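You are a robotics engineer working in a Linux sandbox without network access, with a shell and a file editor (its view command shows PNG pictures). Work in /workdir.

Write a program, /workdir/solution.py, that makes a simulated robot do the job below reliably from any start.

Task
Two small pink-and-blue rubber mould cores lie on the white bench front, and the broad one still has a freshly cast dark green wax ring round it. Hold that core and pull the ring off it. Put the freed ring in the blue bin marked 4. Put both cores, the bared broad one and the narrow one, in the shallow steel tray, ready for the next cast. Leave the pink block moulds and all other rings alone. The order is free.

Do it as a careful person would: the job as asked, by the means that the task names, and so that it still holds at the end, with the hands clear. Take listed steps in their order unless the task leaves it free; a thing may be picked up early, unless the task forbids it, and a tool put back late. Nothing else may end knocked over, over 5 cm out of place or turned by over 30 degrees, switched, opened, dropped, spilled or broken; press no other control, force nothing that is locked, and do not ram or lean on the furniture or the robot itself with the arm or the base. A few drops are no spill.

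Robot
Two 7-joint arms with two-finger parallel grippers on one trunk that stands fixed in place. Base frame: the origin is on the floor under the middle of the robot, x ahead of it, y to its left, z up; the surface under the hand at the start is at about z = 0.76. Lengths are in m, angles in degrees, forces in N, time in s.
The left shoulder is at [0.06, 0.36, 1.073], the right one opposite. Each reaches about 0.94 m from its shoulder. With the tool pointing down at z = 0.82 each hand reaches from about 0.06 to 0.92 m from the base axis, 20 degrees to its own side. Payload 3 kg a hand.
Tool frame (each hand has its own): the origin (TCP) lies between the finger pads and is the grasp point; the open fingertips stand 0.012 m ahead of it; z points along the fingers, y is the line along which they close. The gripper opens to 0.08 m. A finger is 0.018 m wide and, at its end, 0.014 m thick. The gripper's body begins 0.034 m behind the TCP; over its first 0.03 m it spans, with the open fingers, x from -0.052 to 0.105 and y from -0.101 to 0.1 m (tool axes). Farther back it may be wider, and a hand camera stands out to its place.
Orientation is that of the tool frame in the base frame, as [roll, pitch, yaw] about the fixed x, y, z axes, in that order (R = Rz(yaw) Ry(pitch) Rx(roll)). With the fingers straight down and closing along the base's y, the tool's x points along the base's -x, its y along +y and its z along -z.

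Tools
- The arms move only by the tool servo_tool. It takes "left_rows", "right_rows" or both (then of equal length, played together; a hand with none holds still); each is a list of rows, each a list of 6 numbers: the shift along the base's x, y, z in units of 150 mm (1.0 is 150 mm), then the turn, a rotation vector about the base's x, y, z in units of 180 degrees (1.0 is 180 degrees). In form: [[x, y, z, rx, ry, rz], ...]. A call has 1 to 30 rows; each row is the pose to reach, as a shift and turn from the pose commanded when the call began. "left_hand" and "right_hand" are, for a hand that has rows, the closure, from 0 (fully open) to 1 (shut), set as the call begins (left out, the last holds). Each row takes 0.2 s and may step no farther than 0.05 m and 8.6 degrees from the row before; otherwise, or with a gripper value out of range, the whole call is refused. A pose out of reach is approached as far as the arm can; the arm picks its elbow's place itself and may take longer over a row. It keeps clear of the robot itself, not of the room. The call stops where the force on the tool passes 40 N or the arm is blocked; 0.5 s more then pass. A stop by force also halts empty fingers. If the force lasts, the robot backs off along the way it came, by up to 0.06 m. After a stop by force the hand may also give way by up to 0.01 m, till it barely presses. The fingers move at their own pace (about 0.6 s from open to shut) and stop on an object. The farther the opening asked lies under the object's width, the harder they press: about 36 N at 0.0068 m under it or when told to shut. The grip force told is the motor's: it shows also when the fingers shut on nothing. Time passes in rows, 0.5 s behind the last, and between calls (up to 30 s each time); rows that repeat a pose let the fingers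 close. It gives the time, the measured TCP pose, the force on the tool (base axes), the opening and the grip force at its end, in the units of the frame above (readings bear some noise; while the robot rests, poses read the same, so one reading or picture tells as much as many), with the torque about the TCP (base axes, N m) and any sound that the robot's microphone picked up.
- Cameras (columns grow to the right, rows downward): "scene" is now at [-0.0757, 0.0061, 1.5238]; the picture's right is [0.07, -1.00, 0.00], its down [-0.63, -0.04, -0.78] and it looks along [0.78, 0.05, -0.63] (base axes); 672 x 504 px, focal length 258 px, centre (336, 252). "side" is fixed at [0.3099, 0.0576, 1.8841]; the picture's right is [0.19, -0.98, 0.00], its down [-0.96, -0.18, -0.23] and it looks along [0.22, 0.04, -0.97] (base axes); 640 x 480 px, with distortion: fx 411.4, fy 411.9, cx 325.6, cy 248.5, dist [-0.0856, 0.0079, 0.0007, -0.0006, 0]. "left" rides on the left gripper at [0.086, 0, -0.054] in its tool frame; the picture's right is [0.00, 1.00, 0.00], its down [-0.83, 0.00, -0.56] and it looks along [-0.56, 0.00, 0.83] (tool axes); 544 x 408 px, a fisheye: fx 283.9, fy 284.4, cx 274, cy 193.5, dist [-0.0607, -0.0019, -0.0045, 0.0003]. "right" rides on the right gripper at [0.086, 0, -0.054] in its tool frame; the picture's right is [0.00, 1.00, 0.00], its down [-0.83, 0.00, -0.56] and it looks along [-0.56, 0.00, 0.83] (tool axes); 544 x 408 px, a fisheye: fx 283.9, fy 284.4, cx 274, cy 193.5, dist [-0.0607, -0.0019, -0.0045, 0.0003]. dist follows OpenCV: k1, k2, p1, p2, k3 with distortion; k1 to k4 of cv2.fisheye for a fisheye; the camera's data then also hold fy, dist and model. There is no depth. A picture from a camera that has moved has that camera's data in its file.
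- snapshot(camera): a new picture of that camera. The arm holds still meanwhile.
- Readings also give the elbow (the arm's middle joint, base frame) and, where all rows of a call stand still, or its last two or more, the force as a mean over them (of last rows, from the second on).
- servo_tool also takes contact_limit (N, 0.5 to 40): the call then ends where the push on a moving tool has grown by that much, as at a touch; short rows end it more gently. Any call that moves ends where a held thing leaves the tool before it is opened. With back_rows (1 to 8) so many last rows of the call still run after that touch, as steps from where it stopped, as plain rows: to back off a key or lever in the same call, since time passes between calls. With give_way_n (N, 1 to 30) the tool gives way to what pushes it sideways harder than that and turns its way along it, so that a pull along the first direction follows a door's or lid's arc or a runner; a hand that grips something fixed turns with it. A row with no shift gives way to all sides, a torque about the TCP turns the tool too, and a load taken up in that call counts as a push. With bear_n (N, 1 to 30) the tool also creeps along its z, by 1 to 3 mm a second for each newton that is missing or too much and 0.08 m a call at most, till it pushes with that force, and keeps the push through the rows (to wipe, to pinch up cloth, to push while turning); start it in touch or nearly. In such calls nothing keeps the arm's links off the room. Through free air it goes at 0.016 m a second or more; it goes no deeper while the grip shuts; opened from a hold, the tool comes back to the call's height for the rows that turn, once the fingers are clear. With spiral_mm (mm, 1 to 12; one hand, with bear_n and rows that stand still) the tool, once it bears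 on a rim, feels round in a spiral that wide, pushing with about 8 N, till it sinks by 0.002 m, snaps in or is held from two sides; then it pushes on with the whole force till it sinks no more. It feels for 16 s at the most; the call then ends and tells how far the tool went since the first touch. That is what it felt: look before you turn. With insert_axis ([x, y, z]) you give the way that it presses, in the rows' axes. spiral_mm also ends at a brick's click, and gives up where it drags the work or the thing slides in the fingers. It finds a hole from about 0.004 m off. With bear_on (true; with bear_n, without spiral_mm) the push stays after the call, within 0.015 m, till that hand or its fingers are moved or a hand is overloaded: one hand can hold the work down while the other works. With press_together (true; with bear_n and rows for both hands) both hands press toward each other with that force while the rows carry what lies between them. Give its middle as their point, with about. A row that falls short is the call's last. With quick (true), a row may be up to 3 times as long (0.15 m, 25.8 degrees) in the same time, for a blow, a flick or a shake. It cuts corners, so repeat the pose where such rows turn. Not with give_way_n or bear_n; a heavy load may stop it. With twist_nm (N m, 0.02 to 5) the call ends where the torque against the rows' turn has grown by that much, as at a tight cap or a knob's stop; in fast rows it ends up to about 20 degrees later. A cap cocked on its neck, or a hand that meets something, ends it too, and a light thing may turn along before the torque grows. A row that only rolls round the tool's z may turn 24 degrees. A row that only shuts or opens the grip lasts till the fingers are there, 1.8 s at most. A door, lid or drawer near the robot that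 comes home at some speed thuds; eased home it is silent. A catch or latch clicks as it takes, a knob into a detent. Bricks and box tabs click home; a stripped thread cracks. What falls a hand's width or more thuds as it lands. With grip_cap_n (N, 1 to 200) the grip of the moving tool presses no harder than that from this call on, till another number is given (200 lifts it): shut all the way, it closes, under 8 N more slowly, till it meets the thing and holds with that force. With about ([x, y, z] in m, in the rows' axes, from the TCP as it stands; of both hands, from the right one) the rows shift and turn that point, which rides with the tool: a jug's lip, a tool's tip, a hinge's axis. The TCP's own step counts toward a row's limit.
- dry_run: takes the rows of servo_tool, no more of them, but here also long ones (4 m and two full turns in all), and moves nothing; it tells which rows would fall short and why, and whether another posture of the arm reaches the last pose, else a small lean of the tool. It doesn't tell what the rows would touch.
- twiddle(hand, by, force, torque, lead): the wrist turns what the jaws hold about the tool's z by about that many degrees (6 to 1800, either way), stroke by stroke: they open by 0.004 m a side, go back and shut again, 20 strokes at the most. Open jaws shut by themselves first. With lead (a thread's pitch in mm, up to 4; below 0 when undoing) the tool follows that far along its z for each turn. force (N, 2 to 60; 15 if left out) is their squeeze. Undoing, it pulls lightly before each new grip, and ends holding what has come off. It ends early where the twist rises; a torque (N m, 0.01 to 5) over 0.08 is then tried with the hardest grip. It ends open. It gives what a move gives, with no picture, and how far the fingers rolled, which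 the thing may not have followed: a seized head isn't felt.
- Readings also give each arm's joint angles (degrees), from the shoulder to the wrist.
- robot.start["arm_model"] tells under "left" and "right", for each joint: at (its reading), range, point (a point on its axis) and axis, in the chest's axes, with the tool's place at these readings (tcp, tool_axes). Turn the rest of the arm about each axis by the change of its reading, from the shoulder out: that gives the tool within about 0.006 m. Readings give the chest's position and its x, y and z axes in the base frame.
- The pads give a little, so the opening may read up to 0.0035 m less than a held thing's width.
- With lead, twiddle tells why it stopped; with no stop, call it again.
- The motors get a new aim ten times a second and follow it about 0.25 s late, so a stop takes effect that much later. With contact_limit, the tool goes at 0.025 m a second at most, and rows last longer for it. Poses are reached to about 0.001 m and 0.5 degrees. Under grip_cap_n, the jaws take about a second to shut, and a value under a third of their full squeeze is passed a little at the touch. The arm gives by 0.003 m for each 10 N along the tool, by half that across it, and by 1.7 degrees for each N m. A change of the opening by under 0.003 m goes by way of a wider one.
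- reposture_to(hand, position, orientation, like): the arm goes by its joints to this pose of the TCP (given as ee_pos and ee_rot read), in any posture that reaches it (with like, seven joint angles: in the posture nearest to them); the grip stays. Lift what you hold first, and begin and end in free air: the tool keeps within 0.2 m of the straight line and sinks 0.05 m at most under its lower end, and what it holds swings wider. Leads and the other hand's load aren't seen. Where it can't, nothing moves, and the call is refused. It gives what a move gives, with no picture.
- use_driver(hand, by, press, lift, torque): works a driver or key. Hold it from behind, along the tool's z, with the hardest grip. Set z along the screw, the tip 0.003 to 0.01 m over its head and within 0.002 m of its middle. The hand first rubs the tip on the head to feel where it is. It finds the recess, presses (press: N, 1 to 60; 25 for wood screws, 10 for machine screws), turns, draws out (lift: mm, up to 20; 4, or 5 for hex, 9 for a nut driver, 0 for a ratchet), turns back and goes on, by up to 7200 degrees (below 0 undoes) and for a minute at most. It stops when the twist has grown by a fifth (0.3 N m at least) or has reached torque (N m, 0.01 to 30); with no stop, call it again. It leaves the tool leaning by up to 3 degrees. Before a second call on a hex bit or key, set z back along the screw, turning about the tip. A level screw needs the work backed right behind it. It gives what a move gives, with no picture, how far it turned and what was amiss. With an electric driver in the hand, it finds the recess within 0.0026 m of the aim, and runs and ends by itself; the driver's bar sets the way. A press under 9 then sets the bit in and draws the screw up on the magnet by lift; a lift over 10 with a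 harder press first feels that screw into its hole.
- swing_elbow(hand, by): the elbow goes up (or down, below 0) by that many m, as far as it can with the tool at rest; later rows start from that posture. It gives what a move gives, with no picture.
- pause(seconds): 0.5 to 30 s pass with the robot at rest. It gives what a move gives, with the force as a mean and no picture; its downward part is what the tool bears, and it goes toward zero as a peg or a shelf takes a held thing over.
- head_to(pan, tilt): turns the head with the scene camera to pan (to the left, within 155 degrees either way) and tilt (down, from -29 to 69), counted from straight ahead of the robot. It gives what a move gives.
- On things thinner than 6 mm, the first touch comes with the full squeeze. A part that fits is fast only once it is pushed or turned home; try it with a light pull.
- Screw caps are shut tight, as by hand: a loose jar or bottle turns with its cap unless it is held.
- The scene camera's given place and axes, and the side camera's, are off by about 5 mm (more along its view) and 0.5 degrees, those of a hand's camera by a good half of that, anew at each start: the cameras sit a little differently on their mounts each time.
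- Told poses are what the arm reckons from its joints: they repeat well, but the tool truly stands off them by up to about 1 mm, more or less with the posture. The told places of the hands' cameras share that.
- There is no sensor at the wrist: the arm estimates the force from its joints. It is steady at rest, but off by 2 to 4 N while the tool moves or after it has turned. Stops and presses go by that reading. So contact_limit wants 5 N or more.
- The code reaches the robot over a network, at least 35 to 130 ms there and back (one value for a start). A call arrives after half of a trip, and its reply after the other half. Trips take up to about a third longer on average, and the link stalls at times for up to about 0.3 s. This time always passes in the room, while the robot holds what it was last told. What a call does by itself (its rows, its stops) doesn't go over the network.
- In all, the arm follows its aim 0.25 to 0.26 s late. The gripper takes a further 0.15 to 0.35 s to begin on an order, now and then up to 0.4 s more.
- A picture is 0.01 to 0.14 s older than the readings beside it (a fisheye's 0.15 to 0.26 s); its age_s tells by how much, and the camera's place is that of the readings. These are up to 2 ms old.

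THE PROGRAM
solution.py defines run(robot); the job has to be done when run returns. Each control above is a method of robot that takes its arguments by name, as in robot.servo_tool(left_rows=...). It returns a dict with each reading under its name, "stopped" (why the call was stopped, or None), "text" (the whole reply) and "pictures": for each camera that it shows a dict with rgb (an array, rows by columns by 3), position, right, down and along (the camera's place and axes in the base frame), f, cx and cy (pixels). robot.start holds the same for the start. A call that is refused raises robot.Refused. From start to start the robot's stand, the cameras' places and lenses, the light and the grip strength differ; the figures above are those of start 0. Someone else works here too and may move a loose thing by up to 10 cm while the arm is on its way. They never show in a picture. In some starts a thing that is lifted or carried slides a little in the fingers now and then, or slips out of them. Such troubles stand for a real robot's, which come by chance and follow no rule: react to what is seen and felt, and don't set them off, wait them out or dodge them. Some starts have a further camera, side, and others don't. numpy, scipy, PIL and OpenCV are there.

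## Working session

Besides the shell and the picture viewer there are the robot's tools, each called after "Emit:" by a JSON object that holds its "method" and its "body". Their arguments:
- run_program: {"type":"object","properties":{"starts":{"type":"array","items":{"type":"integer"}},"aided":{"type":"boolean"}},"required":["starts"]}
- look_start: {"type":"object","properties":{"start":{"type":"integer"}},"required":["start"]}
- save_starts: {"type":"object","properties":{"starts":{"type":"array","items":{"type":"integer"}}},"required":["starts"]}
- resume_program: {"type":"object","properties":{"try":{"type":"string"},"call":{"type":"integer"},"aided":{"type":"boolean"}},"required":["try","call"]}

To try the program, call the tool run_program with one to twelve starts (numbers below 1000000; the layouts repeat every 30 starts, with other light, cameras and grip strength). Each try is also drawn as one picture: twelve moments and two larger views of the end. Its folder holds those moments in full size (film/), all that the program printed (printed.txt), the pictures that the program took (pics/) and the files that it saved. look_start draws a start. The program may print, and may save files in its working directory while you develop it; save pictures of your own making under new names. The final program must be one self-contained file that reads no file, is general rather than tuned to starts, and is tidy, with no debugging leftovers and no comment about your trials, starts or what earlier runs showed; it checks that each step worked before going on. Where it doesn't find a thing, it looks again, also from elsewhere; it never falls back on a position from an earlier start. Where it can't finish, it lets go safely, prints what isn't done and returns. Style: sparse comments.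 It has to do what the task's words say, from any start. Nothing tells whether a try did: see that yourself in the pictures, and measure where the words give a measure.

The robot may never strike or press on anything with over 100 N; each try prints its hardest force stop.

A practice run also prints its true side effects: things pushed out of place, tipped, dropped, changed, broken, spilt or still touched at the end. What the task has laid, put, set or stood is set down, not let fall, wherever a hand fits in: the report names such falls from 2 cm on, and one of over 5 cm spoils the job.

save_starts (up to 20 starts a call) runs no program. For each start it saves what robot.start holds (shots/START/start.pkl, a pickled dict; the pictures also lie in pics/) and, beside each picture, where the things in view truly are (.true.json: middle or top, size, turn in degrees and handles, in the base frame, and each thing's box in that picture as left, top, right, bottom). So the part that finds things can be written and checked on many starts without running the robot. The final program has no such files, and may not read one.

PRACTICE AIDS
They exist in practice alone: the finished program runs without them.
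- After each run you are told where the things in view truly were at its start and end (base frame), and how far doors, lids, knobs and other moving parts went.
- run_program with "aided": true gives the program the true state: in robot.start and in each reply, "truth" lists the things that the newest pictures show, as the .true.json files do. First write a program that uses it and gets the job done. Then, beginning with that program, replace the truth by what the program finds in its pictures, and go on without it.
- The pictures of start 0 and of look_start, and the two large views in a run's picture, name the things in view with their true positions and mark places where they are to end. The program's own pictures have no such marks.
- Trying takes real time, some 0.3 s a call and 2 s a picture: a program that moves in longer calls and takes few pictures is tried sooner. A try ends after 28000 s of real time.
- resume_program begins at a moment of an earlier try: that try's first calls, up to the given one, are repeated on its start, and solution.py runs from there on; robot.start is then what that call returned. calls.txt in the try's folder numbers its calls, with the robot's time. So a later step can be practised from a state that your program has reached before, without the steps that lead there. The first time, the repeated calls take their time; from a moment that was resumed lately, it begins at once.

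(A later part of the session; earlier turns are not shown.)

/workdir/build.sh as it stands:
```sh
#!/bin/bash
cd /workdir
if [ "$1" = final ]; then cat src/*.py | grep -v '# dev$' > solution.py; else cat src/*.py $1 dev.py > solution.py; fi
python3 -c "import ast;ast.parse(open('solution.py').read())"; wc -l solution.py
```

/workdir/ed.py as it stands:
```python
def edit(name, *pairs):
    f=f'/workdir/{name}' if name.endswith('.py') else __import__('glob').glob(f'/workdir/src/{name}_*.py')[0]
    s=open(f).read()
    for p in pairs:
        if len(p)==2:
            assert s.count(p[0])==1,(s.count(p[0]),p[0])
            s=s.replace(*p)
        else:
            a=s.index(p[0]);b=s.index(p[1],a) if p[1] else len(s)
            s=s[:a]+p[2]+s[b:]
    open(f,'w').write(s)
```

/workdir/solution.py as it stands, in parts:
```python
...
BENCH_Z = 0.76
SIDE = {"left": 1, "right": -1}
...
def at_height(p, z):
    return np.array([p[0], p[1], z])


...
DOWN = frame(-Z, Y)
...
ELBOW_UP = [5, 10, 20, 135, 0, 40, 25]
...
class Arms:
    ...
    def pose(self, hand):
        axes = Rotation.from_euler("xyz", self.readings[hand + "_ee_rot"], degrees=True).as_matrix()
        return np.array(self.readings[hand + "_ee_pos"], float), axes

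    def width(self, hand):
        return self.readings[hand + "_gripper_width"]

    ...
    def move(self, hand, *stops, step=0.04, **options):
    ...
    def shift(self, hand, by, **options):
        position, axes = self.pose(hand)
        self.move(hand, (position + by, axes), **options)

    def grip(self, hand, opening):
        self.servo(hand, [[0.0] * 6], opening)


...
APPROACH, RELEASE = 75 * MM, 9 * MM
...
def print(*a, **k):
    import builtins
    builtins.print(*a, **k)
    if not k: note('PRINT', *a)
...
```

```bash
cd /workdir && cat > probe.py <<'E'

def run(robot):
    def tray(tag):
        o = robot.snapshot(camera='scene')
        print(tag, [(t.get('centre') or t.get('top')) for t in o['truth'] if 'tray' in t['name']])
    a = Arms(robot); a.readings = robot.pause(seconds=0.5)
    for h in SIDE: print(h, a.readings[h+'_ee_pos'], a.readings[h+'_ee_rot'], a.readings[h+'_joint angles'], a.readings[h+'_elbow'])
    tray('before')
    p = at_height(a.pose('left')[0] + 0.03 * Y, BENCH_Z + 0.2)
    for d in ((0,0,0),(0,0,0.05),(0,0.05,0.05),(0,0.1,0.1)):
        try:
            a.readings = robot.reposture_to(hand='left', position=(p+d).tolist(), orientation=[180,0,180], like=ELBOW_UP)
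            print(d,'ok',a.readings['left_joint angles']); break
        except robot.Refused as e: print(d, e)
    tray('after')
E
cat final_v1.py probe.py > solution.py; grep -n "repos" -B4 runs/024_start662607/log.txt | cut -c1-190; grep -h "^refused" runs/0*/log.txt | cut -c1-200 | sort | uniq -c; grep -l "^refused" runs/0*/log.txt
```

```text
121-  #108 snap left
122-held left ring m=0.89 [ 0.5026 -0.046   0.9202] ypr=[-1. -0. 53.] bot=0.9070 | in hand ring m=0.89 [0.0232 0.0002 0.0351] ypr=[ 90.  -0. -56.] bot=0.0007 [0.89]
123-  #109 servo r 3 t 144.6 [0.4606, -0.1454, 0.9101] [122, -6, -170] F [1.6, -0.1, 0.6] w 0.0044 0.0173 q [-20, 10, 31, 142, 66, 60, -47] 
124-      T broad mould core [0.468, -0.142, 0.907] 86.0 88 [0.895, 0.918]
125:  #110 repos l 0 t 149.2 [0.5027, 0.0092, 0.9598] [-180, 0, 180] F [-1.4, -0.5, 1.6] w 0.0044 0.0173 q [19, 11, 20, 122, -5, 47, 42] 
      7 refused it found no way there; nothing moved
runs/014_start202/log.txt
runs/015_start201/log.txt
runs/016_start201/log.txt
runs/017_start206/log.txt
runs/018_start213/log.txt
runs/020_start224/log.txt
runs/021_start220/log.txt
```

Emit:
{"method": "resume_program", "body": {"try": "023_start662607", "call": 109, "aided": true}}

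```text
start 662607: the program ran to its end; ended at 148 s after 4 calls; force stops 0; side effects: core is still touched; ring work is still touched; picture: runs/025_start662607/film.png
truly, at the start (base frame, m): broad mould core middle [0.448, -0.042, 0.769], turned 22.0 degrees; freshly cast wax ring middle [0.452, -0.026, 0.772], turned 22.0 degrees; parts bin marked four top [0.83, -0.058, 0.864], turned -100.0 degrees; steel ring tray top [0.44, 0.17, 0.763], turned -90.0 degrees; narrow mould core middle [0.512, -0.124, 0.766], turned -79.0 degrees; emergency stop middle [0.655, -0.487, 1.057], slid to 0.0 (shut 0.0, open 0.007); heat key middle [0.697, -0.44, 0.989], slid to -0.0 (shut 0.0, open 0.002); fan key middle [0.717, -0.418, 0.989], slid to -0.0 (shut 0.0, open 0.002); back key middle [0.736, -0.397, 0.989], slid to -0.0 (shut 0.0, open 0.002); stop key middle [0.756, -0.375, 0.989], slid to -0.0 (shut 0.0, open 0.002); zero key middle [0.693, -0.437, 0.963], slid to -0.0 (shut 0.0, open 0.002); power switch middle [0.645, -0.478, 0.964], turned to 90.0 degrees (shut 0.0, open 90.0); time minus key middle [0.712, -0.415, 0.963], slid to -0.0 (shut 0.0, open 0.002); start key middle [0.776, -0.353, 0.989], slid to -0.0 (shut 0.0, open 0.002); time plus key middle [0.732, -0.393, 0.963], slid to -0.0 (shut 0.0, open 0.002); temp minus key middle [0.752, -0.371, 0.963], slid to -0.0 (shut 0.0, open 0.002)
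truly, at the end (base frame, m): broad mould core middle [0.468, -0.14, 0.906], turned 85.0 degrees; freshly cast wax ring middle [0.488, 0.01, 0.937], turned 178.0 degrees; parts bin marked four top [0.83, -0.058, 0.864], turned -100.0 degrees; steel ring tray top [0.44, 0.168, 0.763], turned -90.0 degrees; narrow mould core middle [0.441, 0.142, 0.769], turned -90.0 degrees; talc pouch middle [0.474, -0.246, 0.778]; core mould middle [0.514, 0.017, 0.789], turned -121.0 degrees; mould top middle [0.565, 0.085, 0.789], turned -91.0 degrees; ring mould middle [0.565, 0.085, 0.77], turned -91.0 degrees; mould top middle [0.566, 0.138, 0.786], turned -91.0 degrees; ring mould middle [0.566, 0.138, 0.77], turned -91.0 degrees; steel ring tray middle [0.44, 0.168, 0.768], turned -90.0 degrees; wax ring middle [0.78, -0.03, 0.868], turned -20.0 degrees; wax ring middle [0.753, -0.22, 0.872], turned 175.0 degrees; wax ring middle [0.798, -0.051, 0.869], turned -45.0 degrees; wax ring middle [0.808, -0.026, 0.868], turned -66.0 degrees
truly, parts that move: emergency stop slides from 0 (shut) to 7 (open) mm: 0 at the start, 0 to 0 on the way, 0 at the end; heat key slides from 0 (shut) to 2 (open) mm: -0 at the start, -0 to -0 on the way, -0 at the end; fan key slides from 0 (shut) to 2 (open) mm: -0 at the start, -0 to -0 on the way, -0 at the end; back key slides from 0 (shut) to 2 (open) mm: -0 at the start, -0 to -0 on the way, -0 at the end; stop key slides from 0 (shut) to 2 (open) mm: -0 at the start, -0 to -0 on the way, -0 at the end; zero key slides from 0 (shut) to 2 (open) mm: -0 at the start, -0 to -0 on the way, -0 at the end; power switch turns from 0 (shut) to 90 (open) degrees: 90 at the start, 90 to 90 on the way, 90 at the end; time minus key slides from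 0 (shut) to 2 (open) mm: -0 at the start, -0 to -0 on the way, -0 at the end
left [0.5035, -0.0206, 0.952] [178.3, 70.2, 86.4] [132.3, -70.6, -99.6, 137.8, 16.3, 4.4, -102.1] [0.3241, 0.529, 1.165]
right [0.4605, -0.1447, 0.91] [122.6, -6.5, -169.9] [-17.5, 9.7, 28.4, 141.6, 66.5, 60.4, -47.1] [0.1911, -0.36, 1.372]
before [[0.44, 0.168, 0.763], [0.44, 0.168, 0.768]]
(0, 0, 0) ok [19.3, 11.2, 19.5, 122.4, -5.2, 46.9, 41.7]
after [[0.44, 0.168, 0.763], [0.44, 0.168, 0.768]]
```

```bash
cd /workdir && cat > probe.py <<'E'

def run(robot):
    for i in range(5):
        o = robot.snapshot(camera='right')
        print(i, [(t['name'][:6], t.get('centre') or t.get('top')) for t in o['truth'] if 'tray' in t['name'] or 'narrow' in t['name']])
        r = robot.pause(seconds=30); print(r['clock'], r['right_ee_pos'])
E
cat final_v1.py probe.py > solution.py
```

```text
(no output)
```

Emit:
{"method": "resume_program", "body": {"try": "023_start662607", "call": 62, "aided": true}}

```text
start 662607: the program ran to its end; ended at 238 s after 10 calls; force stops 0; side effects: none; picture: runs/026_start662607/film.png
truly, at the start (base frame, m): broad mould core middle [0.448, -0.042, 0.769], turned 22.0 degrees; freshly cast wax ring middle [0.452, -0.026, 0.772], turned 22.0 degrees; parts bin marked four top [0.83, -0.058, 0.864], turned -100.0 degrees; steel ring tray top [0.44, 0.17, 0.763], turned -90.0 degrees; narrow mould core middle [0.512, -0.124, 0.766], turned -79.0 degrees; emergency stop middle [0.655, -0.487, 1.057], slid to 0.0 (shut 0.0, open 0.007); heat key middle [0.697, -0.44, 0.989], slid to -0.0 (shut 0.0, open 0.002); fan key middle [0.717, -0.418, 0.989], slid to -0.0 (shut 0.0, open 0.002); back key middle [0.736, -0.397, 0.989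], slid to -0.0 (shut 0.0, open 0.002); stop key middle [0.756, -0.375, 0.989], slid to -0.0 (shut 0.0, open 0.002); zero key middle [0.693, -0.437, 0.963], slid to -0.0 (shut 0.0, open 0.002); power switch middle [0.645, -0.478, 0.964], turned to 90.0 degrees (shut 0.0, open 90.0); time minus key middle [0.712, -0.415, 0.963], slid to -0.0 (shut 0.0, open 0.002); start key middle [0.776, -0.353, 0.989], slid to -0.0 (shut 0.0, open 0.002); time plus key middle [0.732, -0.393, 0.963], slid to -0.0 (shut 0.0, open 0.002); temp minus key middle [0.752, -0.371, 0.963], slid to -0.0 (shut 0.0, open 0.002)
truly, at the end (base frame, m): broad mould core middle [0.448, -0.042, 0.769], turned 22.0 degrees; freshly cast wax ring middle [0.452, -0.026, 0.772], turned 22.0 degrees; parts bin marked four top [0.83, -0.058, 0.864], turned -100.0 degrees; steel ring tray top [0.44, 0.168, 0.763], turned -90.0 degrees; narrow mould core middle [0.441, 0.142, 0.769], turned -90.0 degrees; steel ring tray middle [0.44, 0.168, 0.768], turned -90.0 degrees; mould top middle [0.566, 0.138, 0.786], turned -91.0 degrees; ring mould middle [0.566, 0.138, 0.77], turned -91.0 degrees; mould top middle [0.565, 0.085, 0.789], turned -91.0 degrees; ring mould middle [0.565, 0.085, 0.77], turned -91.0 degrees; core mould middle [0.514, 0.017, 0.789], turned -121.0 degrees; shallow bench drawer middle [0.472, 0.327, 0.662], slid to 0.0 (shut 0.0, open 0.155); work card middle [0.495, 0.436, 0.76], its own corners [[0.484, 0.526, 0.76], [0.414, 0.395, 0.761], [0.507, 0.346, 0.76], [0.576, 0.477, 0.76]], 100% lying open; sample case lid middle [0.424, 0.605, 0.789], turned to -0.0 degrees (shut 0.0, open 105.0); wax ring middle [0.796, 0.265, 0.885], turned -114.0 degrees; wax ring middle [0.816,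 0.204, 0.874], turned -95.0 degrees
truly, parts that move: emergency stop slides from 0 (shut) to 7 (open) mm: 0 at the start, 0 to 0 on the way, 0 at the end; heat key slides from 0 (shut) to 2 (open) mm: -0 at the start, -0 to -0 on the way, -0 at the end; fan key slides from 0 (shut) to 2 (open) mm: -0 at the start, -0 to -0 on the way, -0 at the end; back key slides from 0 (shut) to 2 (open) mm: -0 at the start, -0 to -0 on the way, -0 at the end; stop key slides from 0 (shut) to 2 (open) mm: -0 at the start, -0 to -0 on the way, -0 at the end; zero key slides from 0 (shut) to 2 (open) mm: -0 at the start, -0 to -0 on the way, -0 at the end; power switch turns from 0 (shut) to 90 (open) degrees: 90 at the start, 90 to 90 on the way, 90 at the end; time minus key slides from 0 (shut) to 2 (open) mm: -0 at the start, -0 to -0 on the way, -0 at the end
0 [('steel ', [0.44, 0.168, 0.763]), ('narrow', [0.441, 0.142, 0.769]), ('steel ', [0.44, 0.168, 0.768])]
115.4 [0.4474, 0.1689, 0.8999]
1 [('steel ', [0.44, 0.168, 0.763]), ('narrow', [0.441, 0.142, 0.769]), ('steel ', [0.44, 0.168, 0.768])]
146.1 [0.4473, 0.1689, 0.8999]
2 [('steel ', [0.44, 0.168, 0.763]), ('narrow', [0.441, 0.142, 0.769]), ('steel ', [0.44, 0.168, 0.768])]
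176.7 [0.4473, 0.1689, 0.8999]
3 [('steel ', [0.44, 0.168, 0.763]), ('narrow', [0.441, 0.142, 0.769]), ('steel ', [0.44, 0.168, 0.768])]
207.3 [0.4473, 0.1689, 0.8999]
4 [('steel ', [0.44, 0.168, 0.763]), ('narrow', [0.441, 0.142, 0.769]), ('steel ', [0.44, 0.168, 0.768])]
237.9 [0.4473, 0.1689, 0.8999]
```

```bash
cd /workdir && cat > probe.py <<'E'

def run(robot):
    a = Arms(robot)
    def say(tag):
        r = a.readings = robot.pause(seconds=0.5)
        o = robot.snapshot(camera='right')
        print(tag, r['right_ee_pos'], r['right_ee_rot'], r['right_force'], r['right_gripper_width'], [(t['name'][:6], t.get('centre') or t.get('top'), t.get('foot_top_z')) for t in o['truth'] if 'tray' in t['name'] or 'narrow' in t['name']][:2])
    print(robot.start['stopped'], robot.start['right_force'])
    say('down')
    a.grip('right', a.width('right') + RELEASE); say('open')
    a.shift('right', 0.04 * Z, step=0.015); say('up')
E
cat final_v1.py probe.py > solution.py; grep -n "^held right narrow" -A7 runs/024_start662607/log.txt | tail -9 | cut -c1-190
```

```text
--
60:held right narrow m=0.84 [0.444  0.1443 0.8157] ypr=[-0. -3. -1.] bot=0.8095 | in hand narrow m=0.84 [-0.0048 -0.0002  0.0071] ypr=[-180.    3.  179.] bot=0.0011 [0.84]
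61-  #56 servo r 15 t 79.7 [0.4397, 0.1444, 0.7832] [-180, 0, 180] F [-0.5, 0.9, -3.3] w 0.0799 0.0139 q [34, 42, 20, 107, -23, 36, 68] 
62-      T narrow mould core [0.443, 0.143, 0.776] -90.0 1 [0.77, 0.782]
63-  #57 servo r 10 t 82.3 [0.4396, 0.1442, 0.7765] [-180, 0, 180] F [1.5, 0.4, 2.4] w 0.0799 0.0139 q [34, 42, 19, 106, -23, 35, 68] 
64-      T narrow mould core [0.443, 0.143, 0.769] -90.0 1 [0.763, 0.775]
65-  #58 servo r 1 t 83.5 [0.4396, 0.1442, 0.7765] [-180, 0, 180] F [1.7, 1.3, 2.6] w 0.0799 0.0231 q [34, 42, 19, 106, -23, 35, 68] 
66-  #59 servo r 4 t 84.8 [0.4393, 0.1435, 0.8158] [-180, 0, 180] F [0.6, 1.7, 1.6] w 0.0799 0.0231 q [33, 38, 21, 108, -21, 38, 67] 
67-  #60 servo r 4 t 86.2 [0.4491, 0.1688, 0.9] [-180, 0, 180] F [0.6, 0.9, 3.7] w 0.0799 0.0796 q [32, 32, 24, 102, -17, 49, 64] 
```

Emit:
{"method": "resume_program", "body": {"try": "023_start662607", "call": 57, "aided": true}}

```text
start 662607: the program ran to its end; ended at 85 s after 8 calls; force stops 0; side effects: none; picture: runs/027_start662607/film.png
truly, at the start (base frame, m): broad mould core middle [0.448, -0.042, 0.769], turned 22.0 degrees; freshly cast wax ring middle [0.452, -0.026, 0.772], turned 22.0 degrees; parts bin marked four top [0.83, -0.058, 0.864], turned -100.0 degrees; steel ring tray top [0.44, 0.17, 0.763], turned -90.0 degrees; narrow mould core middle [0.512, -0.124, 0.766], turned -79.0 degrees; emergency stop middle [0.655, -0.487, 1.057], slid to 0.0 (shut 0.0, open 0.007); heat key middle [0.697, -0.44, 0.989], slid to -0.0 (shut 0.0, open 0.002); fan key middle [0.717, -0.418, 0.989], slid to -0.0 (shut 0.0, open 0.002); back key middle [0.736, -0.397, 0.989], slid to -0.0 (shut 0.0, open 0.002); stop key middle [0.756, -0.375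, 0.989], slid to -0.0 (shut 0.0, open 0.002); zero key middle [0.693, -0.437, 0.963], slid to -0.0 (shut 0.0, open 0.002); power switch middle [0.645, -0.478, 0.964], turned to 90.0 degrees (shut 0.0, open 90.0); time minus key middle [0.712, -0.415, 0.963], slid to -0.0 (shut 0.0, open 0.002); start key middle [0.776, -0.353, 0.989], slid to -0.0 (shut 0.0, open 0.002); time plus key middle [0.732, -0.393, 0.963], slid to -0.0 (shut 0.0, open 0.002); temp minus key middle [0.752, -0.371, 0.963], slid to -0.0 (shut 0.0, open 0.002)
truly, at the end (base frame, m): broad mould core middle [0.448, -0.042, 0.769], turned 22.0 degrees; freshly cast wax ring middle [0.452, -0.026, 0.772], turned 22.0 degrees; parts bin marked four top [0.83, -0.058, 0.864], turned -100.0 degrees; steel ring tray top [0.44, 0.169, 0.763], turned -90.0 degrees; narrow mould core middle [0.441, 0.142, 0.769], turned -90.0 degrees; steel ring tray middle [0.44, 0.169, 0.768], turned -90.0 degrees; mould top middle [0.566, 0.138, 0.786], turned -91.0 degrees; ring mould middle [0.566, 0.138, 0.77], turned -91.0 degrees; mould top middle [0.565, 0.085, 0.789], turned -91.0 degrees; ring mould middle [0.565, 0.085, 0.77], turned -91.0 degrees; core mould middle [0.514, 0.017, 0.789], turned -121.0 degrees; shallow bench drawer middle [0.472, 0.327, 0.662], slid to 0.0 (shut 0.0, open 0.155); work card middle [0.495, 0.436, 0.76], its own corners [[0.484, 0.526, 0.76], [0.414, 0.395, 0.761], [0.507, 0.346, 0.76], [0.576, 0.477, 0.76]], 100% lying open; sample case lid middle [0.424, 0.605, 0.789], turned to -0.0 degrees (shut 0.0, open 105.0); ring mould middle [0.8, 0.166, 0.77], turned -91.0 degrees; mould top middle [0.8, 0.166, 0.787], turned -91.0 degrees
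truly, parts that move: emergency stop slides from 0 (shut) to 7 (open) mm: 0 at the start, 0 to 0 on the way, 0 at the end; heat key slides from 0 (shut) to 2 (open) mm: -0 at the start, -0 to -0 on the way, -0 at the end; fan key slides from 0 (shut) to 2 (open) mm: -0 at the start, -0 to -0 on the way, -0 at the end; back key slides from 0 (shut) to 2 (open) mm: -0 at the start, -0 to -0 on the way, -0 at the end; stop key slides from 0 (shut) to 2 (open) mm: -0 at the start, -0 to -0 on the way, -0 at the end; zero key slides from 0 (shut) to 2 (open) mm: -0 at the start, -0 to -0 on the way, -0 at the end; power switch turns from 0 (shut) to 90 (open) degrees: 90 at the start, 90 to 90 on the way, 90 at the end; time minus key slides from 0 (shut) to 2 (open) mm: -0 at the start, -0 to -0 on the way, -0 at the end
None [-0.6, -2.3, -0.2]
down [0.4379, 0.1445, 0.7767] [-179.9, -0.1, -179.8] [-0.5, -2.5, -0.1] 0.0139 [('steel ', [0.44, 0.17, 0.763], None), ('narrow', [0.441, 0.143, 0.769], [0.763, 0.775])]
open [0.4379, 0.1444, 0.7758] [-179.9, -0.1, 179.7] [0.7, -1.5, -0.5] 0.0231 [('steel ', [0.44, 0.169, 0.763], None), ('narrow', [0.441, 0.142, 0.769], [0.763, 0.775])]
up [0.438, 0.144, 0.8162] [-179.9, -0.1, 179.7] [0.0, 1.0, -0.3] 0.0231 [('steel ', [0.44, 0.169, 0.763], None), ('narrow', [0.441, 0.142, 0.769], [0.763, 0.775])]
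```

```bash
cd /workdir && PYTHONPATH=. python3 - <<'E'
from ed import edit
edit('e',('''        """Go by the joints to a position, pointing down, with the elbow up."""
        try:
            self.readings = self.robot.reposture_to(hand=hand, position=position.tolist(),
                                                    orientation=[180, 0, 180], like=ELBOW_UP)
        except self.robot.Refused:
            self.move(hand, (position, DOWN))
''','''        """Go by the joints to a position, pointing down, with the elbow up; where no way is found, go straight."""
        for _ in range(3):
            with suppress(self.robot.Refused):
                self.readings = self.robot.reposture_to(hand=hand, position=position.tolist(),
                                                        orientation=[180, 0, 180], like=ELBOW_UP)
                return
        self.move(hand, (position, DOWN))
'''))
edit('a',("import itertools\n","import itertools\nfrom contextlib import suppress\n"))
E
./build.sh final; cp solution.py final_v2.py; cat > probe.py <<'E'

def run(robot):
    a = Arms(robot)
    p = at_height(a.pose('left')[0] + 0.03 * Y, BENCH_Z + 0.2)
    for i in range(4):
        try:
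            a.readings = robot.reposture_to(hand='left', position=(p + (i == 3) * 0.01 * Z).tolist(), orientation=[180,0,180], like=ELBOW_UP)
            print(i,'ok',a.readings['left_joint angles']); break
        except robot.Refused as e: print(i, e)
E
cat final_v2.py probe.py > solution.py
```

```text
1370 solution.py
```

Emit:
{"method": "resume_program", "body": {"try": "023_start662607", "call": 109}}

```text
start 662607: the program ran to its end; ended at 146 s after 1 calls; force stops 0; side effects: core is still touched; ring work is still touched; picture: runs/028_start662607/film.png
truly, at the start (base frame, m): broad mould core middle [0.448, -0.042, 0.769], turned 22.0 degrees; freshly cast wax ring middle [0.452, -0.026, 0.772], turned 22.0 degrees; parts bin marked four top [0.83, -0.058, 0.864], turned -100.0 degrees; steel ring tray top [0.44, 0.17, 0.763], turned -90.0 degrees; narrow mould core middle [0.512, -0.124, 0.766], turned -79.0 degrees; emergency stop middle [0.655, -0.487, 1.057], slid to 0.0 (shut 0.0, open 0.007); heat key middle [0.697, -0.44, 0.989], slid to -0.0 (shut 0.0, open 0.002); fan key middle [0.717, -0.418, 0.989], slid to -0.0 (shut 0.0, open 0.002); back key middle [0.736, -0.397, 0.989], slid to -0.0 (shut 0.0, open 0.002); stop key middle [0.756, -0.375, 0.989], slid to -0.0 (shut 0.0, open 0.002); zero key middle [0.693, -0.437, 0.963], slid to -0.0 (shut 0.0, open 0.002); power switch middle [0.645, -0.478, 0.964], turned to 90.0 degrees (shut 0.0, open 90.0); time minus key middle [0.712, -0.415, 0.963], slid to -0.0 (shut 0.0, open 0.002); start key middle [0.776, -0.353, 0.989], slid to -0.0 (shut 0.0, open 0.002); time plus key middle [0.732, -0.393, 0.963], slid to -0.0 (shut 0.0, open 0.002); temp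 minus key middle [0.752, -0.371, 0.963], slid to -0.0 (shut 0.0, open 0.002)
truly, at the end (base frame, m): broad mould core middle [0.468, -0.14, 0.906], turned 85.0 degrees; freshly cast wax ring middle [0.488, 0.01, 0.936], turned 178.0 degrees; parts bin marked four top [0.83, -0.058, 0.864], turned -100.0 degrees; steel ring tray top [0.44, 0.168, 0.763], turned -90.0 degrees; narrow mould core middle [0.441, 0.142, 0.769], turned -90.0 degrees; talc pouch middle [0.474, -0.246, 0.778]; core mould middle [0.514, 0.017, 0.789], turned -121.0 degrees; mould top middle [0.565, 0.085, 0.789], turned -91.0 degrees; ring mould middle [0.565, 0.085, 0.77], turned -91.0 degrees; mould top middle [0.566, 0.138, 0.786], turned -91.0 degrees; ring mould middle [0.566, 0.138, 0.77], turned -91.0 degrees; steel ring tray middle [0.44, 0.168, 0.768], turned -90.0 degrees; wax ring middle [0.78, -0.03, 0.868], turned -20.0 degrees; wax ring middle [0.753, -0.22, 0.872], turned 175.0 degrees; wax ring middle [0.798, -0.051, 0.869], turned -45.0 degrees; wax ring middle [0.808, -0.026, 0.868], turned -66.0 degrees
truly, parts that move: emergency stop slides from 0 (shut) to 7 (open) mm: 0 at the start, 0 to 0 on the way, 0 at the end; heat key slides from 0 (shut) to 2 (open) mm: -0 at the start, -0 to -0 on the way, -0 at the end; fan key slides from 0 (shut) to 2 (open) mm: -0 at the start, -0 to -0 on the way, -0 at the end; back key slides from 0 (shut) to 2 (open) mm: -0 at the start, -0 to -0 on the way, -0 at the end; stop key slides from 0 (shut) to 2 (open) mm: -0 at the start, -0 to -0 on the way, -0 at the end; zero key slides from 0 (shut) to 2 (open) mm: -0 at the start, -0 to -0 on the way, -0 at the end; power switch turns from 0 (shut) to 90 (open) degrees: 90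 at the start, 90 to 90 on the way, 90 at the end; time minus key slides from 0 (shut) to 2 (open) mm: -0 at the start, -0 to -0 on the way, -0 at the end
0 ok [19.4, 11.5, 19.3, 122.0, -5.2, 47.5, 41.7]
```

```bash
cd /workdir && ./build.sh final && cmp solution.py final_v2.py && awk 'length>120' solution.py; grep -c "^def run" solution.py; grep -nE "note\(|tell\(|truth|pickle|open\(" solution.py | grep -v in_the_open; head -12 solution.py
```

```text
1370 solution.py
1
"""Pull a wax ring off its mould core, put the ring in bin 4 and both cores in the steel tray."""
import itertools
from contextlib import suppress
from dataclasses import dataclass, replace
from functools import cached_property, partial

import cv2
import numpy as np
from scipy import ndimage, optimize
from scipy.spatial.transform import Rotation

X, Y, Z = np.eye(3)
```

Emit:
{"method": "run_program", "body": {"starts": [3060,47191,128502,250003,391874,466605,518926,640317,707108,785399,912340,987652]}}

```text
start 3060: the program ran to its end; ended at 203 s after 142 calls; force stops 0; side effects: none; picture: runs/029_start3060/film.png
truly, at the start (base frame, m): broad mould core middle [0.398, 0.008, 0.769], turned 22.0 degrees; freshly cast wax ring middle [0.402, 0.024, 0.772], turned 22.0 degrees; parts bin marked four top [0.78, -0.009, 0.864], turned -100.0 degrees; steel ring tray top [0.39, 0.22, 0.763], turned -90.0 degrees; narrow mould core middle [0.462, -0.074, 0.766], turned -79.0 degrees; emergency stop middle [0.605, -0.437, 1.057], slid to 0.0 (shut 0.0, open 0.007); fan key middle [0.666, -0.369, 0.989], slid to -0.0 (shut 0.0, open 0.002); heat key middle [0.647, -0.391, 0.989], slid to -0.0 (shut 0.0, open 0.002); back key middle [0.686, -0.347, 0.989],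 slid to -0.0 (shut 0.0, open 0.002); stop key middle [0.706, -0.325, 0.989], slid to -0.0 (shut 0.0, open 0.002); time minus key middle [0.662, -0.365, 0.963], slid to -0.0 (shut 0.0, open 0.002); zero key middle [0.642, -0.387, 0.963], slid to -0.0 (shut 0.0, open 0.002); start key middle [0.726, -0.303, 0.989], slid to -0.0 (shut 0.0, open 0.002); time plus key middle [0.682, -0.343, 0.963], slid to -0.0 (shut 0.0, open 0.002); power switch middle [0.595, -0.428, 0.964], turned to 90.0 degrees (shut 0.0, open 90.0); temp minus key middle [0.702, -0.321, 0.963], slid to -0.0 (shut 0.0, open 0.002)
truly, at the end (base frame, m): broad mould core middle [0.399, 0.242, 0.769], turned -179.0 degrees; freshly cast wax ring middle [0.711, -0.001, 0.868], turned -175.0 degrees; parts bin marked four top [0.78, -0.009, 0.864], turned -100.0 degrees; steel ring tray top [0.39, 0.22, 0.763], turned -90.0 degrees; narrow mould core middle [0.389, 0.194, 0.769], turned -90.0 degrees; emergency stop middle [0.605, -0.437, 1.057], slid to 0.0 (shut 0.0, open 0.007); power switch middle [0.595, -0.428, 0.964], turned to 90.0 degrees (shut 0.0, open 90.0); heat key middle [0.647, -0.391, 0.989], slid to -0.0 (shut 0.0, open 0.002); zero key middle [0.642, -0.387, 0.963], slid to -0.0 (shut 0.0, open 0.002); work card middle [0.445, 0.486, 0.76], its own corners [[0.434, 0.576, 0.76], [0.364, 0.445, 0.761], [0.457, 0.396, 0.76], [0.527, 0.527, 0.76]], 100% lying open; sample case lid middle [0.374, 0.655, 0.789], turned to -0.0 degrees (shut 0.0, open 105.0); fan key middle [0.666, -0.369, 0.989], slid to -0.0 (shut 0.0, open 0.002); time minus key middle [0.662, -0.365, 0.963], slid to -0.0 (shut 0.0, open 0.002); sample case middle [0.375, 0.655, 0.773], turned -90.0 degrees; ring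 mould middle [0.508, 0.575, 0.77], turned -87.0 degrees; back key middle [0.686, -0.347, 0.989], slid to -0.0 (shut 0.0, open 0.002)
truly, parts that move: emergency stop slides from 0 (shut) to 7 (open) mm: 0 at the start, 0 to 0 on the way, 0 at the end; fan key slides from 0 (shut) to 2 (open) mm: -0 at the start, -0 to -0 on the way, -0 at the end; heat key slides from 0 (shut) to 2 (open) mm: -0 at the start, -0 to -0 on the way, -0 at the end; back key slides from 0 (shut) to 2 (open) mm: -0 at the start, -0 to -0 on the way, -0 at the end; stop key slides from 0 (shut) to 2 (open) mm: -0 at the start, -0 to -0 on the way, -0 at the end; time minus key slides from 0 (shut) to 2 (open) mm: -0 at the start, -0 to -0 on the way, -0 at the end; zero key slides from 0 (shut) to 2 (open) mm: -0 at the start, -0 to -0 on the way, -0 at the end; start key slides from 0 (shut) to 2 (open) mm: -0 at the start, -0 to -0 on the way, -0 at the end
Done.

start 47191: the program ran to its end; ended at 210 s after 141 calls; force stops 0; side effects: none; picture: runs/029_start47191/film.png
truly, at the start (base frame, m): broad mould core middle [0.448, -0.092, 0.769], turned 22.0 degrees; freshly cast wax ring middle [0.452, -0.076, 0.772], turned 22.0 degrees; parts bin marked four top [0.83, -0.109, 0.864], turned -100.0 degrees; steel ring tray top [0.44, 0.12, 0.763], turned -90.0 degrees; narrow mould core middle [0.512, -0.174, 0.766], turned -79.0 degrees; emergency stop middle [0.655, -0.537, 1.057], slid to 0.0 (shut 0.0, open 0.007); heat key middle [0.697, -0.491, 0.989], slid to -0.0 (shut 0.0, open 0.002); fan key middle [0.716, -0.469, 0.989], slid to -0.0 (shut 0.0, open 0.002); back key middle [0.736, -0.447, 0.989], slid to -0.0 (shut 0.0, open 0.002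); stop key middle [0.756, -0.425, 0.989], slid to -0.0 (shut 0.0, open 0.002); wax ring middle [0.823, 0.178, 0.896], turned -16.0 degrees; power switch middle [0.645, -0.528, 0.964], turned to 90.0 degrees (shut 0.0, open 90.0); wax ring middle [0.796, 0.215, 0.885], turned -114.0 degrees; zero key middle [0.692, -0.487, 0.963], slid to -0.0 (shut 0.0, open 0.002); time minus key middle [0.712, -0.465, 0.963], slid to -0.0 (shut 0.0, open 0.002); start key middle [0.776, -0.403, 0.989], slid to -0.0 (shut 0.0, open 0.002)
truly, at the end (base frame, m): broad mould core middle [0.429, 0.143, 0.769], turned 179.0 degrees; freshly cast wax ring middle [0.758, -0.106, 0.868], turned -175.0 degrees; parts bin marked four top [0.83, -0.109, 0.864], turned -100.0 degrees; steel ring tray top [0.44, 0.12, 0.763], turned -90.0 degrees; narrow mould core middle [0.443, 0.098, 0.769], turned -90.0 degrees; emergency stop middle [0.655, -0.537, 1.057], slid to 0.0 (shut 0.0, open 0.007); sample case lid middle [0.424, 0.555, 0.789], turned to -0.0 degrees (shut 0.0, open 105.0); power switch middle [0.645, -0.528, 0.964], turned to 90.0 degrees (shut 0.0, open 90.0); sample case middle [0.425, 0.555, 0.773], turned -90.0 degrees; heat key middle [0.697, -0.491, 0.989], slid to -0.0 (shut 0.0, open 0.002); zero key middle [0.692, -0.487, 0.963], slid to -0.0 (shut 0.0, open 0.002); work card middle [0.495, 0.386, 0.76], its own corners [[0.484, 0.476, 0.76], [0.414, 0.345, 0.761], [0.507, 0.296, 0.76], [0.577, 0.426, 0.76]], 100% lying open; wax ring middle [0.569, 0.475, 0.776], turned -87.0 degrees; talc pouch middle [0.474, -0.296, 0.778]; ring mould middle [0.558, 0.475, 0.77], turned -87.0 degrees; mould top middle [0.545, 0.533, 0.769], turned -79.0 degrees
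truly, parts that move: emergency stop slides from 0 (shut) to 7 (open) mm: 0 at the start, 0 to 0 on the way, 0 at the end; heat key slides from 0 (shut) to 2 (open) mm: -0 at the start, -0 to -0 on the way, -0 at the end; fan key slides from 0 (shut) to 2 (open) mm: -0 at the start, -0 to -0 on the way, -0 at the end; back key slides from 0 (shut) to 2 (open) mm: -0 at the start, -0 to -0 on the way, -0 at the end; stop key slides from 0 (shut) to 2 (open) mm: -0 at the start, -0 to -0 on the way, -0 at the end; power switch turns from 0 (shut) to 90 (open) degrees: 90 at the start, 90 to 90 on the way, 90 at the end; zero key slides from 0 (shut) to 2 (open) mm: -0 at the start, -0 to -0 on the way, -0 at the end; time minus key slides from 0 (shut) to 2 (open) mm: -0 at the start, -0 to -0 on the way, -0 at the end
Done.

start 128502: the program ran to its end; ended at 203 s after 141 calls; force stops 0; side effects: none; picture: runs/029_start128502/film.png
truly, at the start (base frame, m): broad mould core middle [0.498, -0.042, 0.769], turned 22.0 degrees; freshly cast wax ring middle [0.502, -0.026, 0.772], turned 22.0 degrees; parts bin marked four top [0.88, -0.059, 0.864], turned -100.0 degrees; steel ring tray top [0.49, 0.17, 0.763], turned -90.0 degrees; narrow mould core middle [0.562, -0.124, 0.766], turned -79.0 degrees; emergency stop middle [0.705, -0.487, 1.057], slid to 0.0 (shut 0.0, open 0.007); heat key middle [0.747, -0.441, 0.989], slid to -0.0 (shut 0.0, open 0.002); fan key middle [0.766, -0.419, 0.989], slid to -0.0 (shut 0.0, open 0.002); back key middle [0.786, -0.397, 0.989], slid to -0.0 (shut 0.0, open 0.002); power switch middle [0.695, -0.478, 0.964], turned to 90.0 degrees (shut 0.0, open 90.0); stop key middle [0.806, -0.375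, 0.989], slid to -0.0 (shut 0.0, open 0.002); zero key middle [0.742, -0.437, 0.963], slid to -0.0 (shut 0.0, open 0.002); time minus key middle [0.762, -0.415, 0.963], slid to -0.0 (shut 0.0, open 0.002); time plus key middle [0.782, -0.393, 0.963], slid to -0.0 (shut 0.0, open 0.002); start key middle [0.826, -0.353, 0.989], slid to -0.0 (shut 0.0, open 0.002); temp minus key middle [0.802, -0.371, 0.963], slid to -0.0 (shut 0.0, open 0.002)
truly, at the end (base frame, m): broad mould core middle [0.488, 0.202, 0.769], turned 179.0 degrees; freshly cast wax ring middle [0.811, -0.049, 0.868], turned -176.0 degrees; parts bin marked four top [0.88, -0.059, 0.864], turned -100.0 degrees; steel ring tray top [0.49, 0.17, 0.763], turned -90.0 degrees; narrow mould core middle [0.495, 0.148, 0.769], turned -90.0 degrees; sample case lid middle [0.474, 0.605, 0.789], turned to -0.0 degrees (shut 0.0, open 105.0); emergency stop middle [0.705, -0.487, 1.057], slid to 0.0 (shut 0.0, open 0.007); sample case middle [0.475, 0.605, 0.773], turned -90.0 degrees; power switch middle [0.695, -0.478, 0.964], turned to 90.0 degrees (shut 0.0, open 90.0); work card middle [0.545, 0.436, 0.76], its own corners [[0.534, 0.526, 0.76], [0.464, 0.395, 0.761], [0.557, 0.346, 0.76], [0.627, 0.476, 0.76]], 100% lying open; wax ring middle [0.619, 0.525, 0.776], turned -87.0 degrees; ring mould middle [0.608, 0.525, 0.77], turned -87.0 degrees; heat key middle [0.747, -0.441, 0.989], slid to -0.0 (shut 0.0, open 0.002); zero key middle [0.742, -0.437, 0.963], slid to -0.0 (shut 0.0, open 0.002); mould top middle [0.595, 0.583, 0.769], turned -79.0 degrees; talc pouch middle [0.524, -0.246, 0.778]
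truly, parts that move: emergency stop slides from 0 (shut) to 7 (open) mm: 0 at the start, 0 to 0 on the way, 0 at the end; heat key slides from 0 (shut) to 2 (open) mm: -0 at the start, -0 to -0 on the way, -0 at the end; fan key slides from 0 (shut) to 2 (open) mm: -0 at the start, -0 to -0 on the way, -0 at the end; back key slides from 0 (shut) to 2 (open) mm: -0 at the start, -0 to -0 on the way, -0 at the end; power switch turns from 0 (shut) to 90 (open) degrees: 90 at the start, 90 to 90 on the way, 90 at the end; stop key slides from 0 (shut) to 2 (open) mm: -0 at the start, -0 to -0 on the way, -0 at the end; zero key slides from 0 (shut) to 2 (open) mm: -0 at the start, -0 to -0 on the way, -0 at the end; time minus key slides from 0 (shut) to 2 (open) mm: -0 at the start, -0 to -0 on the way, -0 at the end
Done.

start 250003: the program ran to its end; ended at 214 s after 141 calls; force stops 0; side effects: none; picture: runs/029_start250003/film.png
truly, at the start (base frame, m): broad mould core middle [0.448, 0.008, 0.769], turned 22.0 degrees; freshly cast wax ring middle [0.452, 0.024, 0.772], turned 22.0 degrees; parts bin marked four top [0.83, -0.009, 0.864], turned -100.0 degrees; steel ring tray top [0.44, 0.22, 0.763], turned -90.0 degrees; narrow mould core middle [0.512, -0.074, 0.766], turned -79.0 degrees; emergency stop middle [0.655, -0.437, 1.057], slid to 0.0 (shut 0.0, open 0.007); fan key middle [0.716, -0.369, 0.989], slid to -0.0 (shut 0.0, open 0.002); heat key middle [0.697, -0.391, 0.989], slid to -0.0 (shut 0.0, open 0.002); back key middle [0.736, -0.347, 0.989], slid to -0.0 (shut 0.0, open 0.002); stop key middle [0.756, -0.325, 0.989], slid to -0.0 (shut 0.0, open 0.002); start key middle [0.776, -0.303, 0.989], slid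 to -0.0 (shut 0.0, open 0.002); time minus key middle [0.712, -0.365, 0.963], slid to -0.0 (shut 0.0, open 0.002); zero key middle [0.692, -0.387, 0.963], slid to -0.0 (shut 0.0, open 0.002); time plus key middle [0.732, -0.343, 0.963], slid to -0.0 (shut 0.0, open 0.002); temp minus key middle [0.752, -0.321, 0.963], slid to -0.0 (shut 0.0, open 0.002); power switch middle [0.645, -0.428, 0.964], turned to 90.0 degrees (shut 0.0, open 90.0)
truly, at the end (base frame, m): broad mould core middle [0.447, 0.255, 0.769], turned 180.0 degrees; freshly cast wax ring middle [0.759, -0.005, 0.868], turned -179.0 degrees; parts bin marked four top [0.83, -0.009, 0.864], turned -100.0 degrees; steel ring tray top [0.44, 0.222, 0.763], turned -90.0 degrees; narrow mould core middle [0.441, 0.199, 0.769], turned -90.0 degrees; emergency stop middle [0.655, -0.437, 1.057], slid to 0.0 (shut 0.0, open 0.007); power switch middle [0.645, -0.428, 0.964], turned to 90.0 degrees (shut 0.0, open 90.0); sample case lid middle [0.424, 0.655, 0.789], turned to -0.0 degrees (shut 0.0, open 105.0); work card middle [0.495, 0.486, 0.76], its own corners [[0.484, 0.576, 0.76], [0.414, 0.445, 0.761], [0.507, 0.396, 0.76], [0.577, 0.526, 0.76]], 100% lying open; sample case middle [0.425, 0.655, 0.773], turned -90.0 degrees; heat key middle [0.697, -0.391, 0.989], slid to -0.0 (shut 0.0, open 0.002); zero key middle [0.692, -0.387, 0.963], slid to -0.0 (shut 0.0, open 0.002); wax ring middle [0.569, 0.575, 0.776], turned -87.0 degrees; ring mould middle [0.558, 0.575, 0.77], turned -87.0 degrees; fan key middle [0.716, -0.369, 0.989], slid to -0.0 (shut 0.0, open 0.002); time minus key middle [0.712, -0.365, 0.963], slid to -0.0 (shut 0.0, open 0.002)
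truly, parts that move: emergency stop slides from 0 (shut) to 7 (open) mm: 0 at the start, 0 to 0 on the way, 0 at the end; fan key slides from 0 (shut) to 2 (open) mm: -0 at the start, -0 to -0 on the way, -0 at the end; heat key slides from 0 (shut) to 2 (open) mm: -0 at the start, -0 to -0 on the way, -0 at the end; back key slides from 0 (shut) to 2 (open) mm: -0 at the start, -0 to -0 on the way, -0 at the end; stop key slides from 0 (shut) to 2 (open) mm: -0 at the start, -0 to -0 on the way, -0 at the end; start key slides from 0 (shut) to 2 (open) mm: -0 at the start, -0 to -0 on the way, -0 at the end; time minus key slides from 0 (shut) to 2 (open) mm: -0 at the start, -0 to -0 on the way, -0 at the end; zero key slides from 0 (shut) to 2 (open) mm: -0 at the start, -0 to -0 on the way, -0 at the end
Done.

start 391874: the program ran to its end; ended at 213 s after 141 calls; force stops 0; side effects: none; picture: runs/029_start391874/film.png
truly, at the start (base frame, m): broad mould core middle [0.448, -0.042, 0.769], turned 22.0 degrees; freshly cast wax ring middle [0.452, -0.026, 0.772], turned 22.0 degrees; parts bin marked four top [0.83, -0.058, 0.864], turned -100.0 degrees; steel ring tray top [0.44, 0.17, 0.763], turned -90.0 degrees; narrow mould core middle [0.512, -0.124, 0.766], turned -79.0 degrees; emergency stop middle [0.655, -0.487, 1.057], slid to 0.0 (shut 0.0, open 0.007); fan key middle [0.717, -0.418, 0.989], slid to -0.0 (shut 0.0, open 0.002); heat key middle [0.697, -0.44, 0.989], slid to -0.0 (shut 0.0, open 0.002); back key middle [0.736, -0.397, 0.989], slid to -0.0 (shut 0.0, open 0.002); stop key middle [0.756, -0.375, 0.989], slid to -0.0 (shut 0.0, open 0.002); start key middle [0.776, -0.353, 0.989], slid to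 -0.0 (shut 0.0, open 0.002); time minus key middle [0.712, -0.415, 0.963], slid to -0.0 (shut 0.0, open 0.002); zero key middle [0.693, -0.437, 0.963], slid to -0.0 (shut 0.0, open 0.002); time plus key middle [0.732, -0.393, 0.963], slid to -0.0 (shut 0.0, open 0.002); power switch middle [0.645, -0.478, 0.964], turned to 90.0 degrees (shut 0.0, open 90.0); temp minus key middle [0.752, -0.371, 0.963], slid to -0.0 (shut 0.0, open 0.002)
truly, at the end (base frame, m): broad mould core middle [0.449, 0.191, 0.769], turned -180.0 degrees; freshly cast wax ring middle [0.759, -0.052, 0.868], turned -175.0 degrees; parts bin marked four top [0.83, -0.058, 0.864], turned -100.0 degrees; steel ring tray top [0.44, 0.17, 0.763], turned -90.0 degrees; narrow mould core middle [0.442, 0.143, 0.769], turned -90.0 degrees; emergency stop middle [0.655, -0.487, 1.057], slid to 0.0 (shut 0.0, open 0.007); power switch middle [0.645, -0.478, 0.964], turned to 90.0 degrees (shut 0.0, open 90.0); sample case lid middle [0.424, 0.605, 0.789], turned to -0.0 degrees (shut 0.0, open 105.0); sample case middle [0.425, 0.605, 0.773], turned -90.0 degrees; work card middle [0.495, 0.436, 0.76], its own corners [[0.484, 0.526, 0.76], [0.414, 0.395, 0.761], [0.507, 0.346, 0.76], [0.576, 0.477, 0.76]], 100% lying open; heat key middle [0.697, -0.44, 0.989], slid to -0.0 (shut 0.0, open 0.002); zero key middle [0.693, -0.437, 0.963], slid to -0.0 (shut 0.0, open 0.002); wax ring middle [0.569, 0.526, 0.776], turned -87.0 degrees; ring mould middle [0.557, 0.525, 0.77], turned -87.0 degrees; fan key middle [0.717, -0.418, 0.989], slid to -0.0 (shut 0.0, open 0.002); mould top middle [0.545, 0.583, 0.769], turned -79.0 degrees
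truly, parts that move: emergency stop slides from 0 (shut) to 7 (open) mm: 0 at the start, 0 to 0 on the way, 0 at the end; fan key slides from 0 (shut) to 2 (open) mm: -0 at the start, -0 to -0 on the way, -0 at the end; heat key slides from 0 (shut) to 2 (open) mm: -0 at the start, -0 to -0 on the way, -0 at the end; back key slides from 0 (shut) to 2 (open) mm: -0 at the start, -0 to -0 on the way, -0 at the end; stop key slides from 0 (shut) to 2 (open) mm: -0 at the start, -0 to -0 on the way, -0 at the end; start key slides from 0 (shut) to 2 (open) mm: -0 at the start, -0 to -0 on the way, -0 at the end; time minus key slides from 0 (shut) to 2 (open) mm: -0 at the start, -0 to -0 on the way, -0 at the end; zero key slides from 0 (shut) to 2 (open) mm: -0 at the start, -0 to -0 on the way, -0 at the end
Done.

start 466605: the program ran to its end; ended at 203 s after 142 calls; force stops 0; side effects: none; picture: runs/029_start466605/film.png
truly, at the start (base frame, m): broad mould core middle [0.398, 0.008, 0.769], turned 22.0 degrees; freshly cast wax ring middle [0.402, 0.024, 0.772], turned 22.0 degrees; parts bin marked four top [0.78, -0.008, 0.864], turned -100.0 degrees; steel ring tray top [0.39, 0.22, 0.763], turned -90.0 degrees; narrow mould core middle [0.462, -0.074, 0.766], turned -79.0 degrees; emergency stop middle [0.605, -0.437, 1.057], slid to 0.0 (shut 0.0, open 0.007); back key middle [0.686, -0.347, 0.989], slid to -0.0 (shut 0.0, open 0.002); stop key middle [0.706, -0.325, 0.989], slid to -0.0 (shut 0.0, open 0.002); fan key middle [0.667, -0.368, 0.989], slid to -0.0 (shut 0.0, open 0.002); start key middle [0.726, -0.303, 0.989], slid to -0.0 (shut 0.0, open 0.002); heat key middle [0.647, -0.39, 0.989], slid to -0.0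 (shut 0.0, open 0.002); time plus key middle [0.682, -0.343, 0.963], slid to -0.0 (shut 0.0, open 0.002); temp minus key middle [0.702, -0.321, 0.963], slid to -0.0 (shut 0.0, open 0.002); time minus key middle [0.662, -0.365, 0.963], slid to -0.0 (shut 0.0, open 0.002); temp plus key middle [0.721, -0.299, 0.963], slid to -0.0 (shut 0.0, open 0.002); zero key middle [0.643, -0.387, 0.963], slid to -0.0 (shut 0.0, open 0.002)
truly, at the end (base frame, m): broad mould core middle [0.398, 0.246, 0.769], turned -180.0 degrees; freshly cast wax ring middle [0.71, -0.007, 0.868], turned -174.0 degrees; parts bin marked four top [0.78, -0.008, 0.864], turned -100.0 degrees; steel ring tray top [0.39, 0.22, 0.763], turned -90.0 degrees; narrow mould core middle [0.391, 0.194, 0.769], turned -90.0 degrees; emergency stop middle [0.605, -0.437, 1.057], slid to 0.0 (shut 0.0, open 0.007); power switch middle [0.595, -0.428, 0.964], turned to 90.0 degrees (shut 0.0, open 90.0); heat key middle [0.647, -0.39, 0.989], slid to -0.0 (shut 0.0, open 0.002); zero key middle [0.643, -0.387, 0.963], slid to -0.0 (shut 0.0, open 0.002); work card middle [0.445, 0.486, 0.76], its own corners [[0.434, 0.576, 0.76], [0.364, 0.445, 0.761], [0.457, 0.396, 0.76], [0.526, 0.527, 0.76]], 100% lying open; sample case lid middle [0.374, 0.655, 0.789], turned to -0.0 degrees (shut 0.0, open 105.0); fan key middle [0.667, -0.368, 0.989], slid to -0.0 (shut 0.0, open 0.002); time minus key middle [0.662, -0.365, 0.963], slid to -0.0 (shut 0.0, open 0.002); sample case middle [0.375, 0.655, 0.773], turned -90.0 degrees; ring mould middle [0.507, 0.575, 0.77], turned -87.0 degrees; back key middle [0.686, -0.347, 0.989], slid to -0.0 (shut 0.0, open 0.002)
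truly, parts that move: emergency stop slides from 0 (shut) to 7 (open) mm: 0 at the start, 0 to 0 on the way, 0 at the end; back key slides from 0 (shut) to 2 (open) mm: -0 at the start, -0 to -0 on the way, -0 at the end; stop key slides from 0 (shut) to 2 (open) mm: -0 at the start, -0 to -0 on the way, -0 at the end; fan key slides from 0 (shut) to 2 (open) mm: -0 at the start, -0 to -0 on the way, -0 at the end; start key slides from 0 (shut) to 2 (open) mm: -0 at the start, -0 to -0 on the way, -0 at the end; heat key slides from 0 (shut) to 2 (open) mm: -0 at the start, -0 to -0 on the way, -0 at the end; time plus key slides from 0 (shut) to 2 (open) mm: -0 at the start, -0 to -0 on the way, -0 at the end; temp minus key slides from 0 (shut) to 2 (open) mm: -0 at the start, -0 to -0 on the way, -0 at the end
Done.

start 518926: the program ran to its end; ended at 221 s after 147 calls; force stops 0; side effects: none; picture: runs/029_start518926/film.png
truly, at the start (base frame, m): broad mould core middle [0.448, -0.092, 0.769], turned 22.0 degrees; freshly cast wax ring middle [0.452, -0.076, 0.772], turned 22.0 degrees; parts bin marked four top [0.83, -0.109, 0.864], turned -100.0 degrees; steel ring tray top [0.44, 0.12, 0.763], turned -90.0 degrees; narrow mould core middle [0.512, -0.174, 0.766], turned -79.0 degrees; emergency stop middle [0.655, -0.537, 1.057], slid to 0.0 (shut 0.0, open 0.007); heat key middle [0.697, -0.491, 0.989], slid to -0.0 (shut 0.0, open 0.002); fan key middle [0.716, -0.469, 0.989], slid to -0.0 (shut 0.0, open 0.002); back key middle [0.736, -0.447, 0.989], slid to -0.0 (shut 0.0, open 0.002); stop key middle [0.756, -0.425, 0.989], slid to -0.0 (shut 0.0, open 0.002); zero key middle [0.692, -0.487, 0.963], slid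 to -0.0 (shut 0.0, open 0.002); power switch middle [0.645, -0.528, 0.964], turned to 90.0 degrees (shut 0.0, open 90.0); time minus key middle [0.712, -0.465, 0.963], slid to -0.0 (shut 0.0, open 0.002); start key middle [0.776, -0.403, 0.989], slid to -0.0 (shut 0.0, open 0.002); time plus key middle [0.732, -0.443, 0.963], slid to -0.0 (shut 0.0, open 0.002); temp minus key middle [0.752, -0.421, 0.963], slid to -0.0 (shut 0.0, open 0.002)
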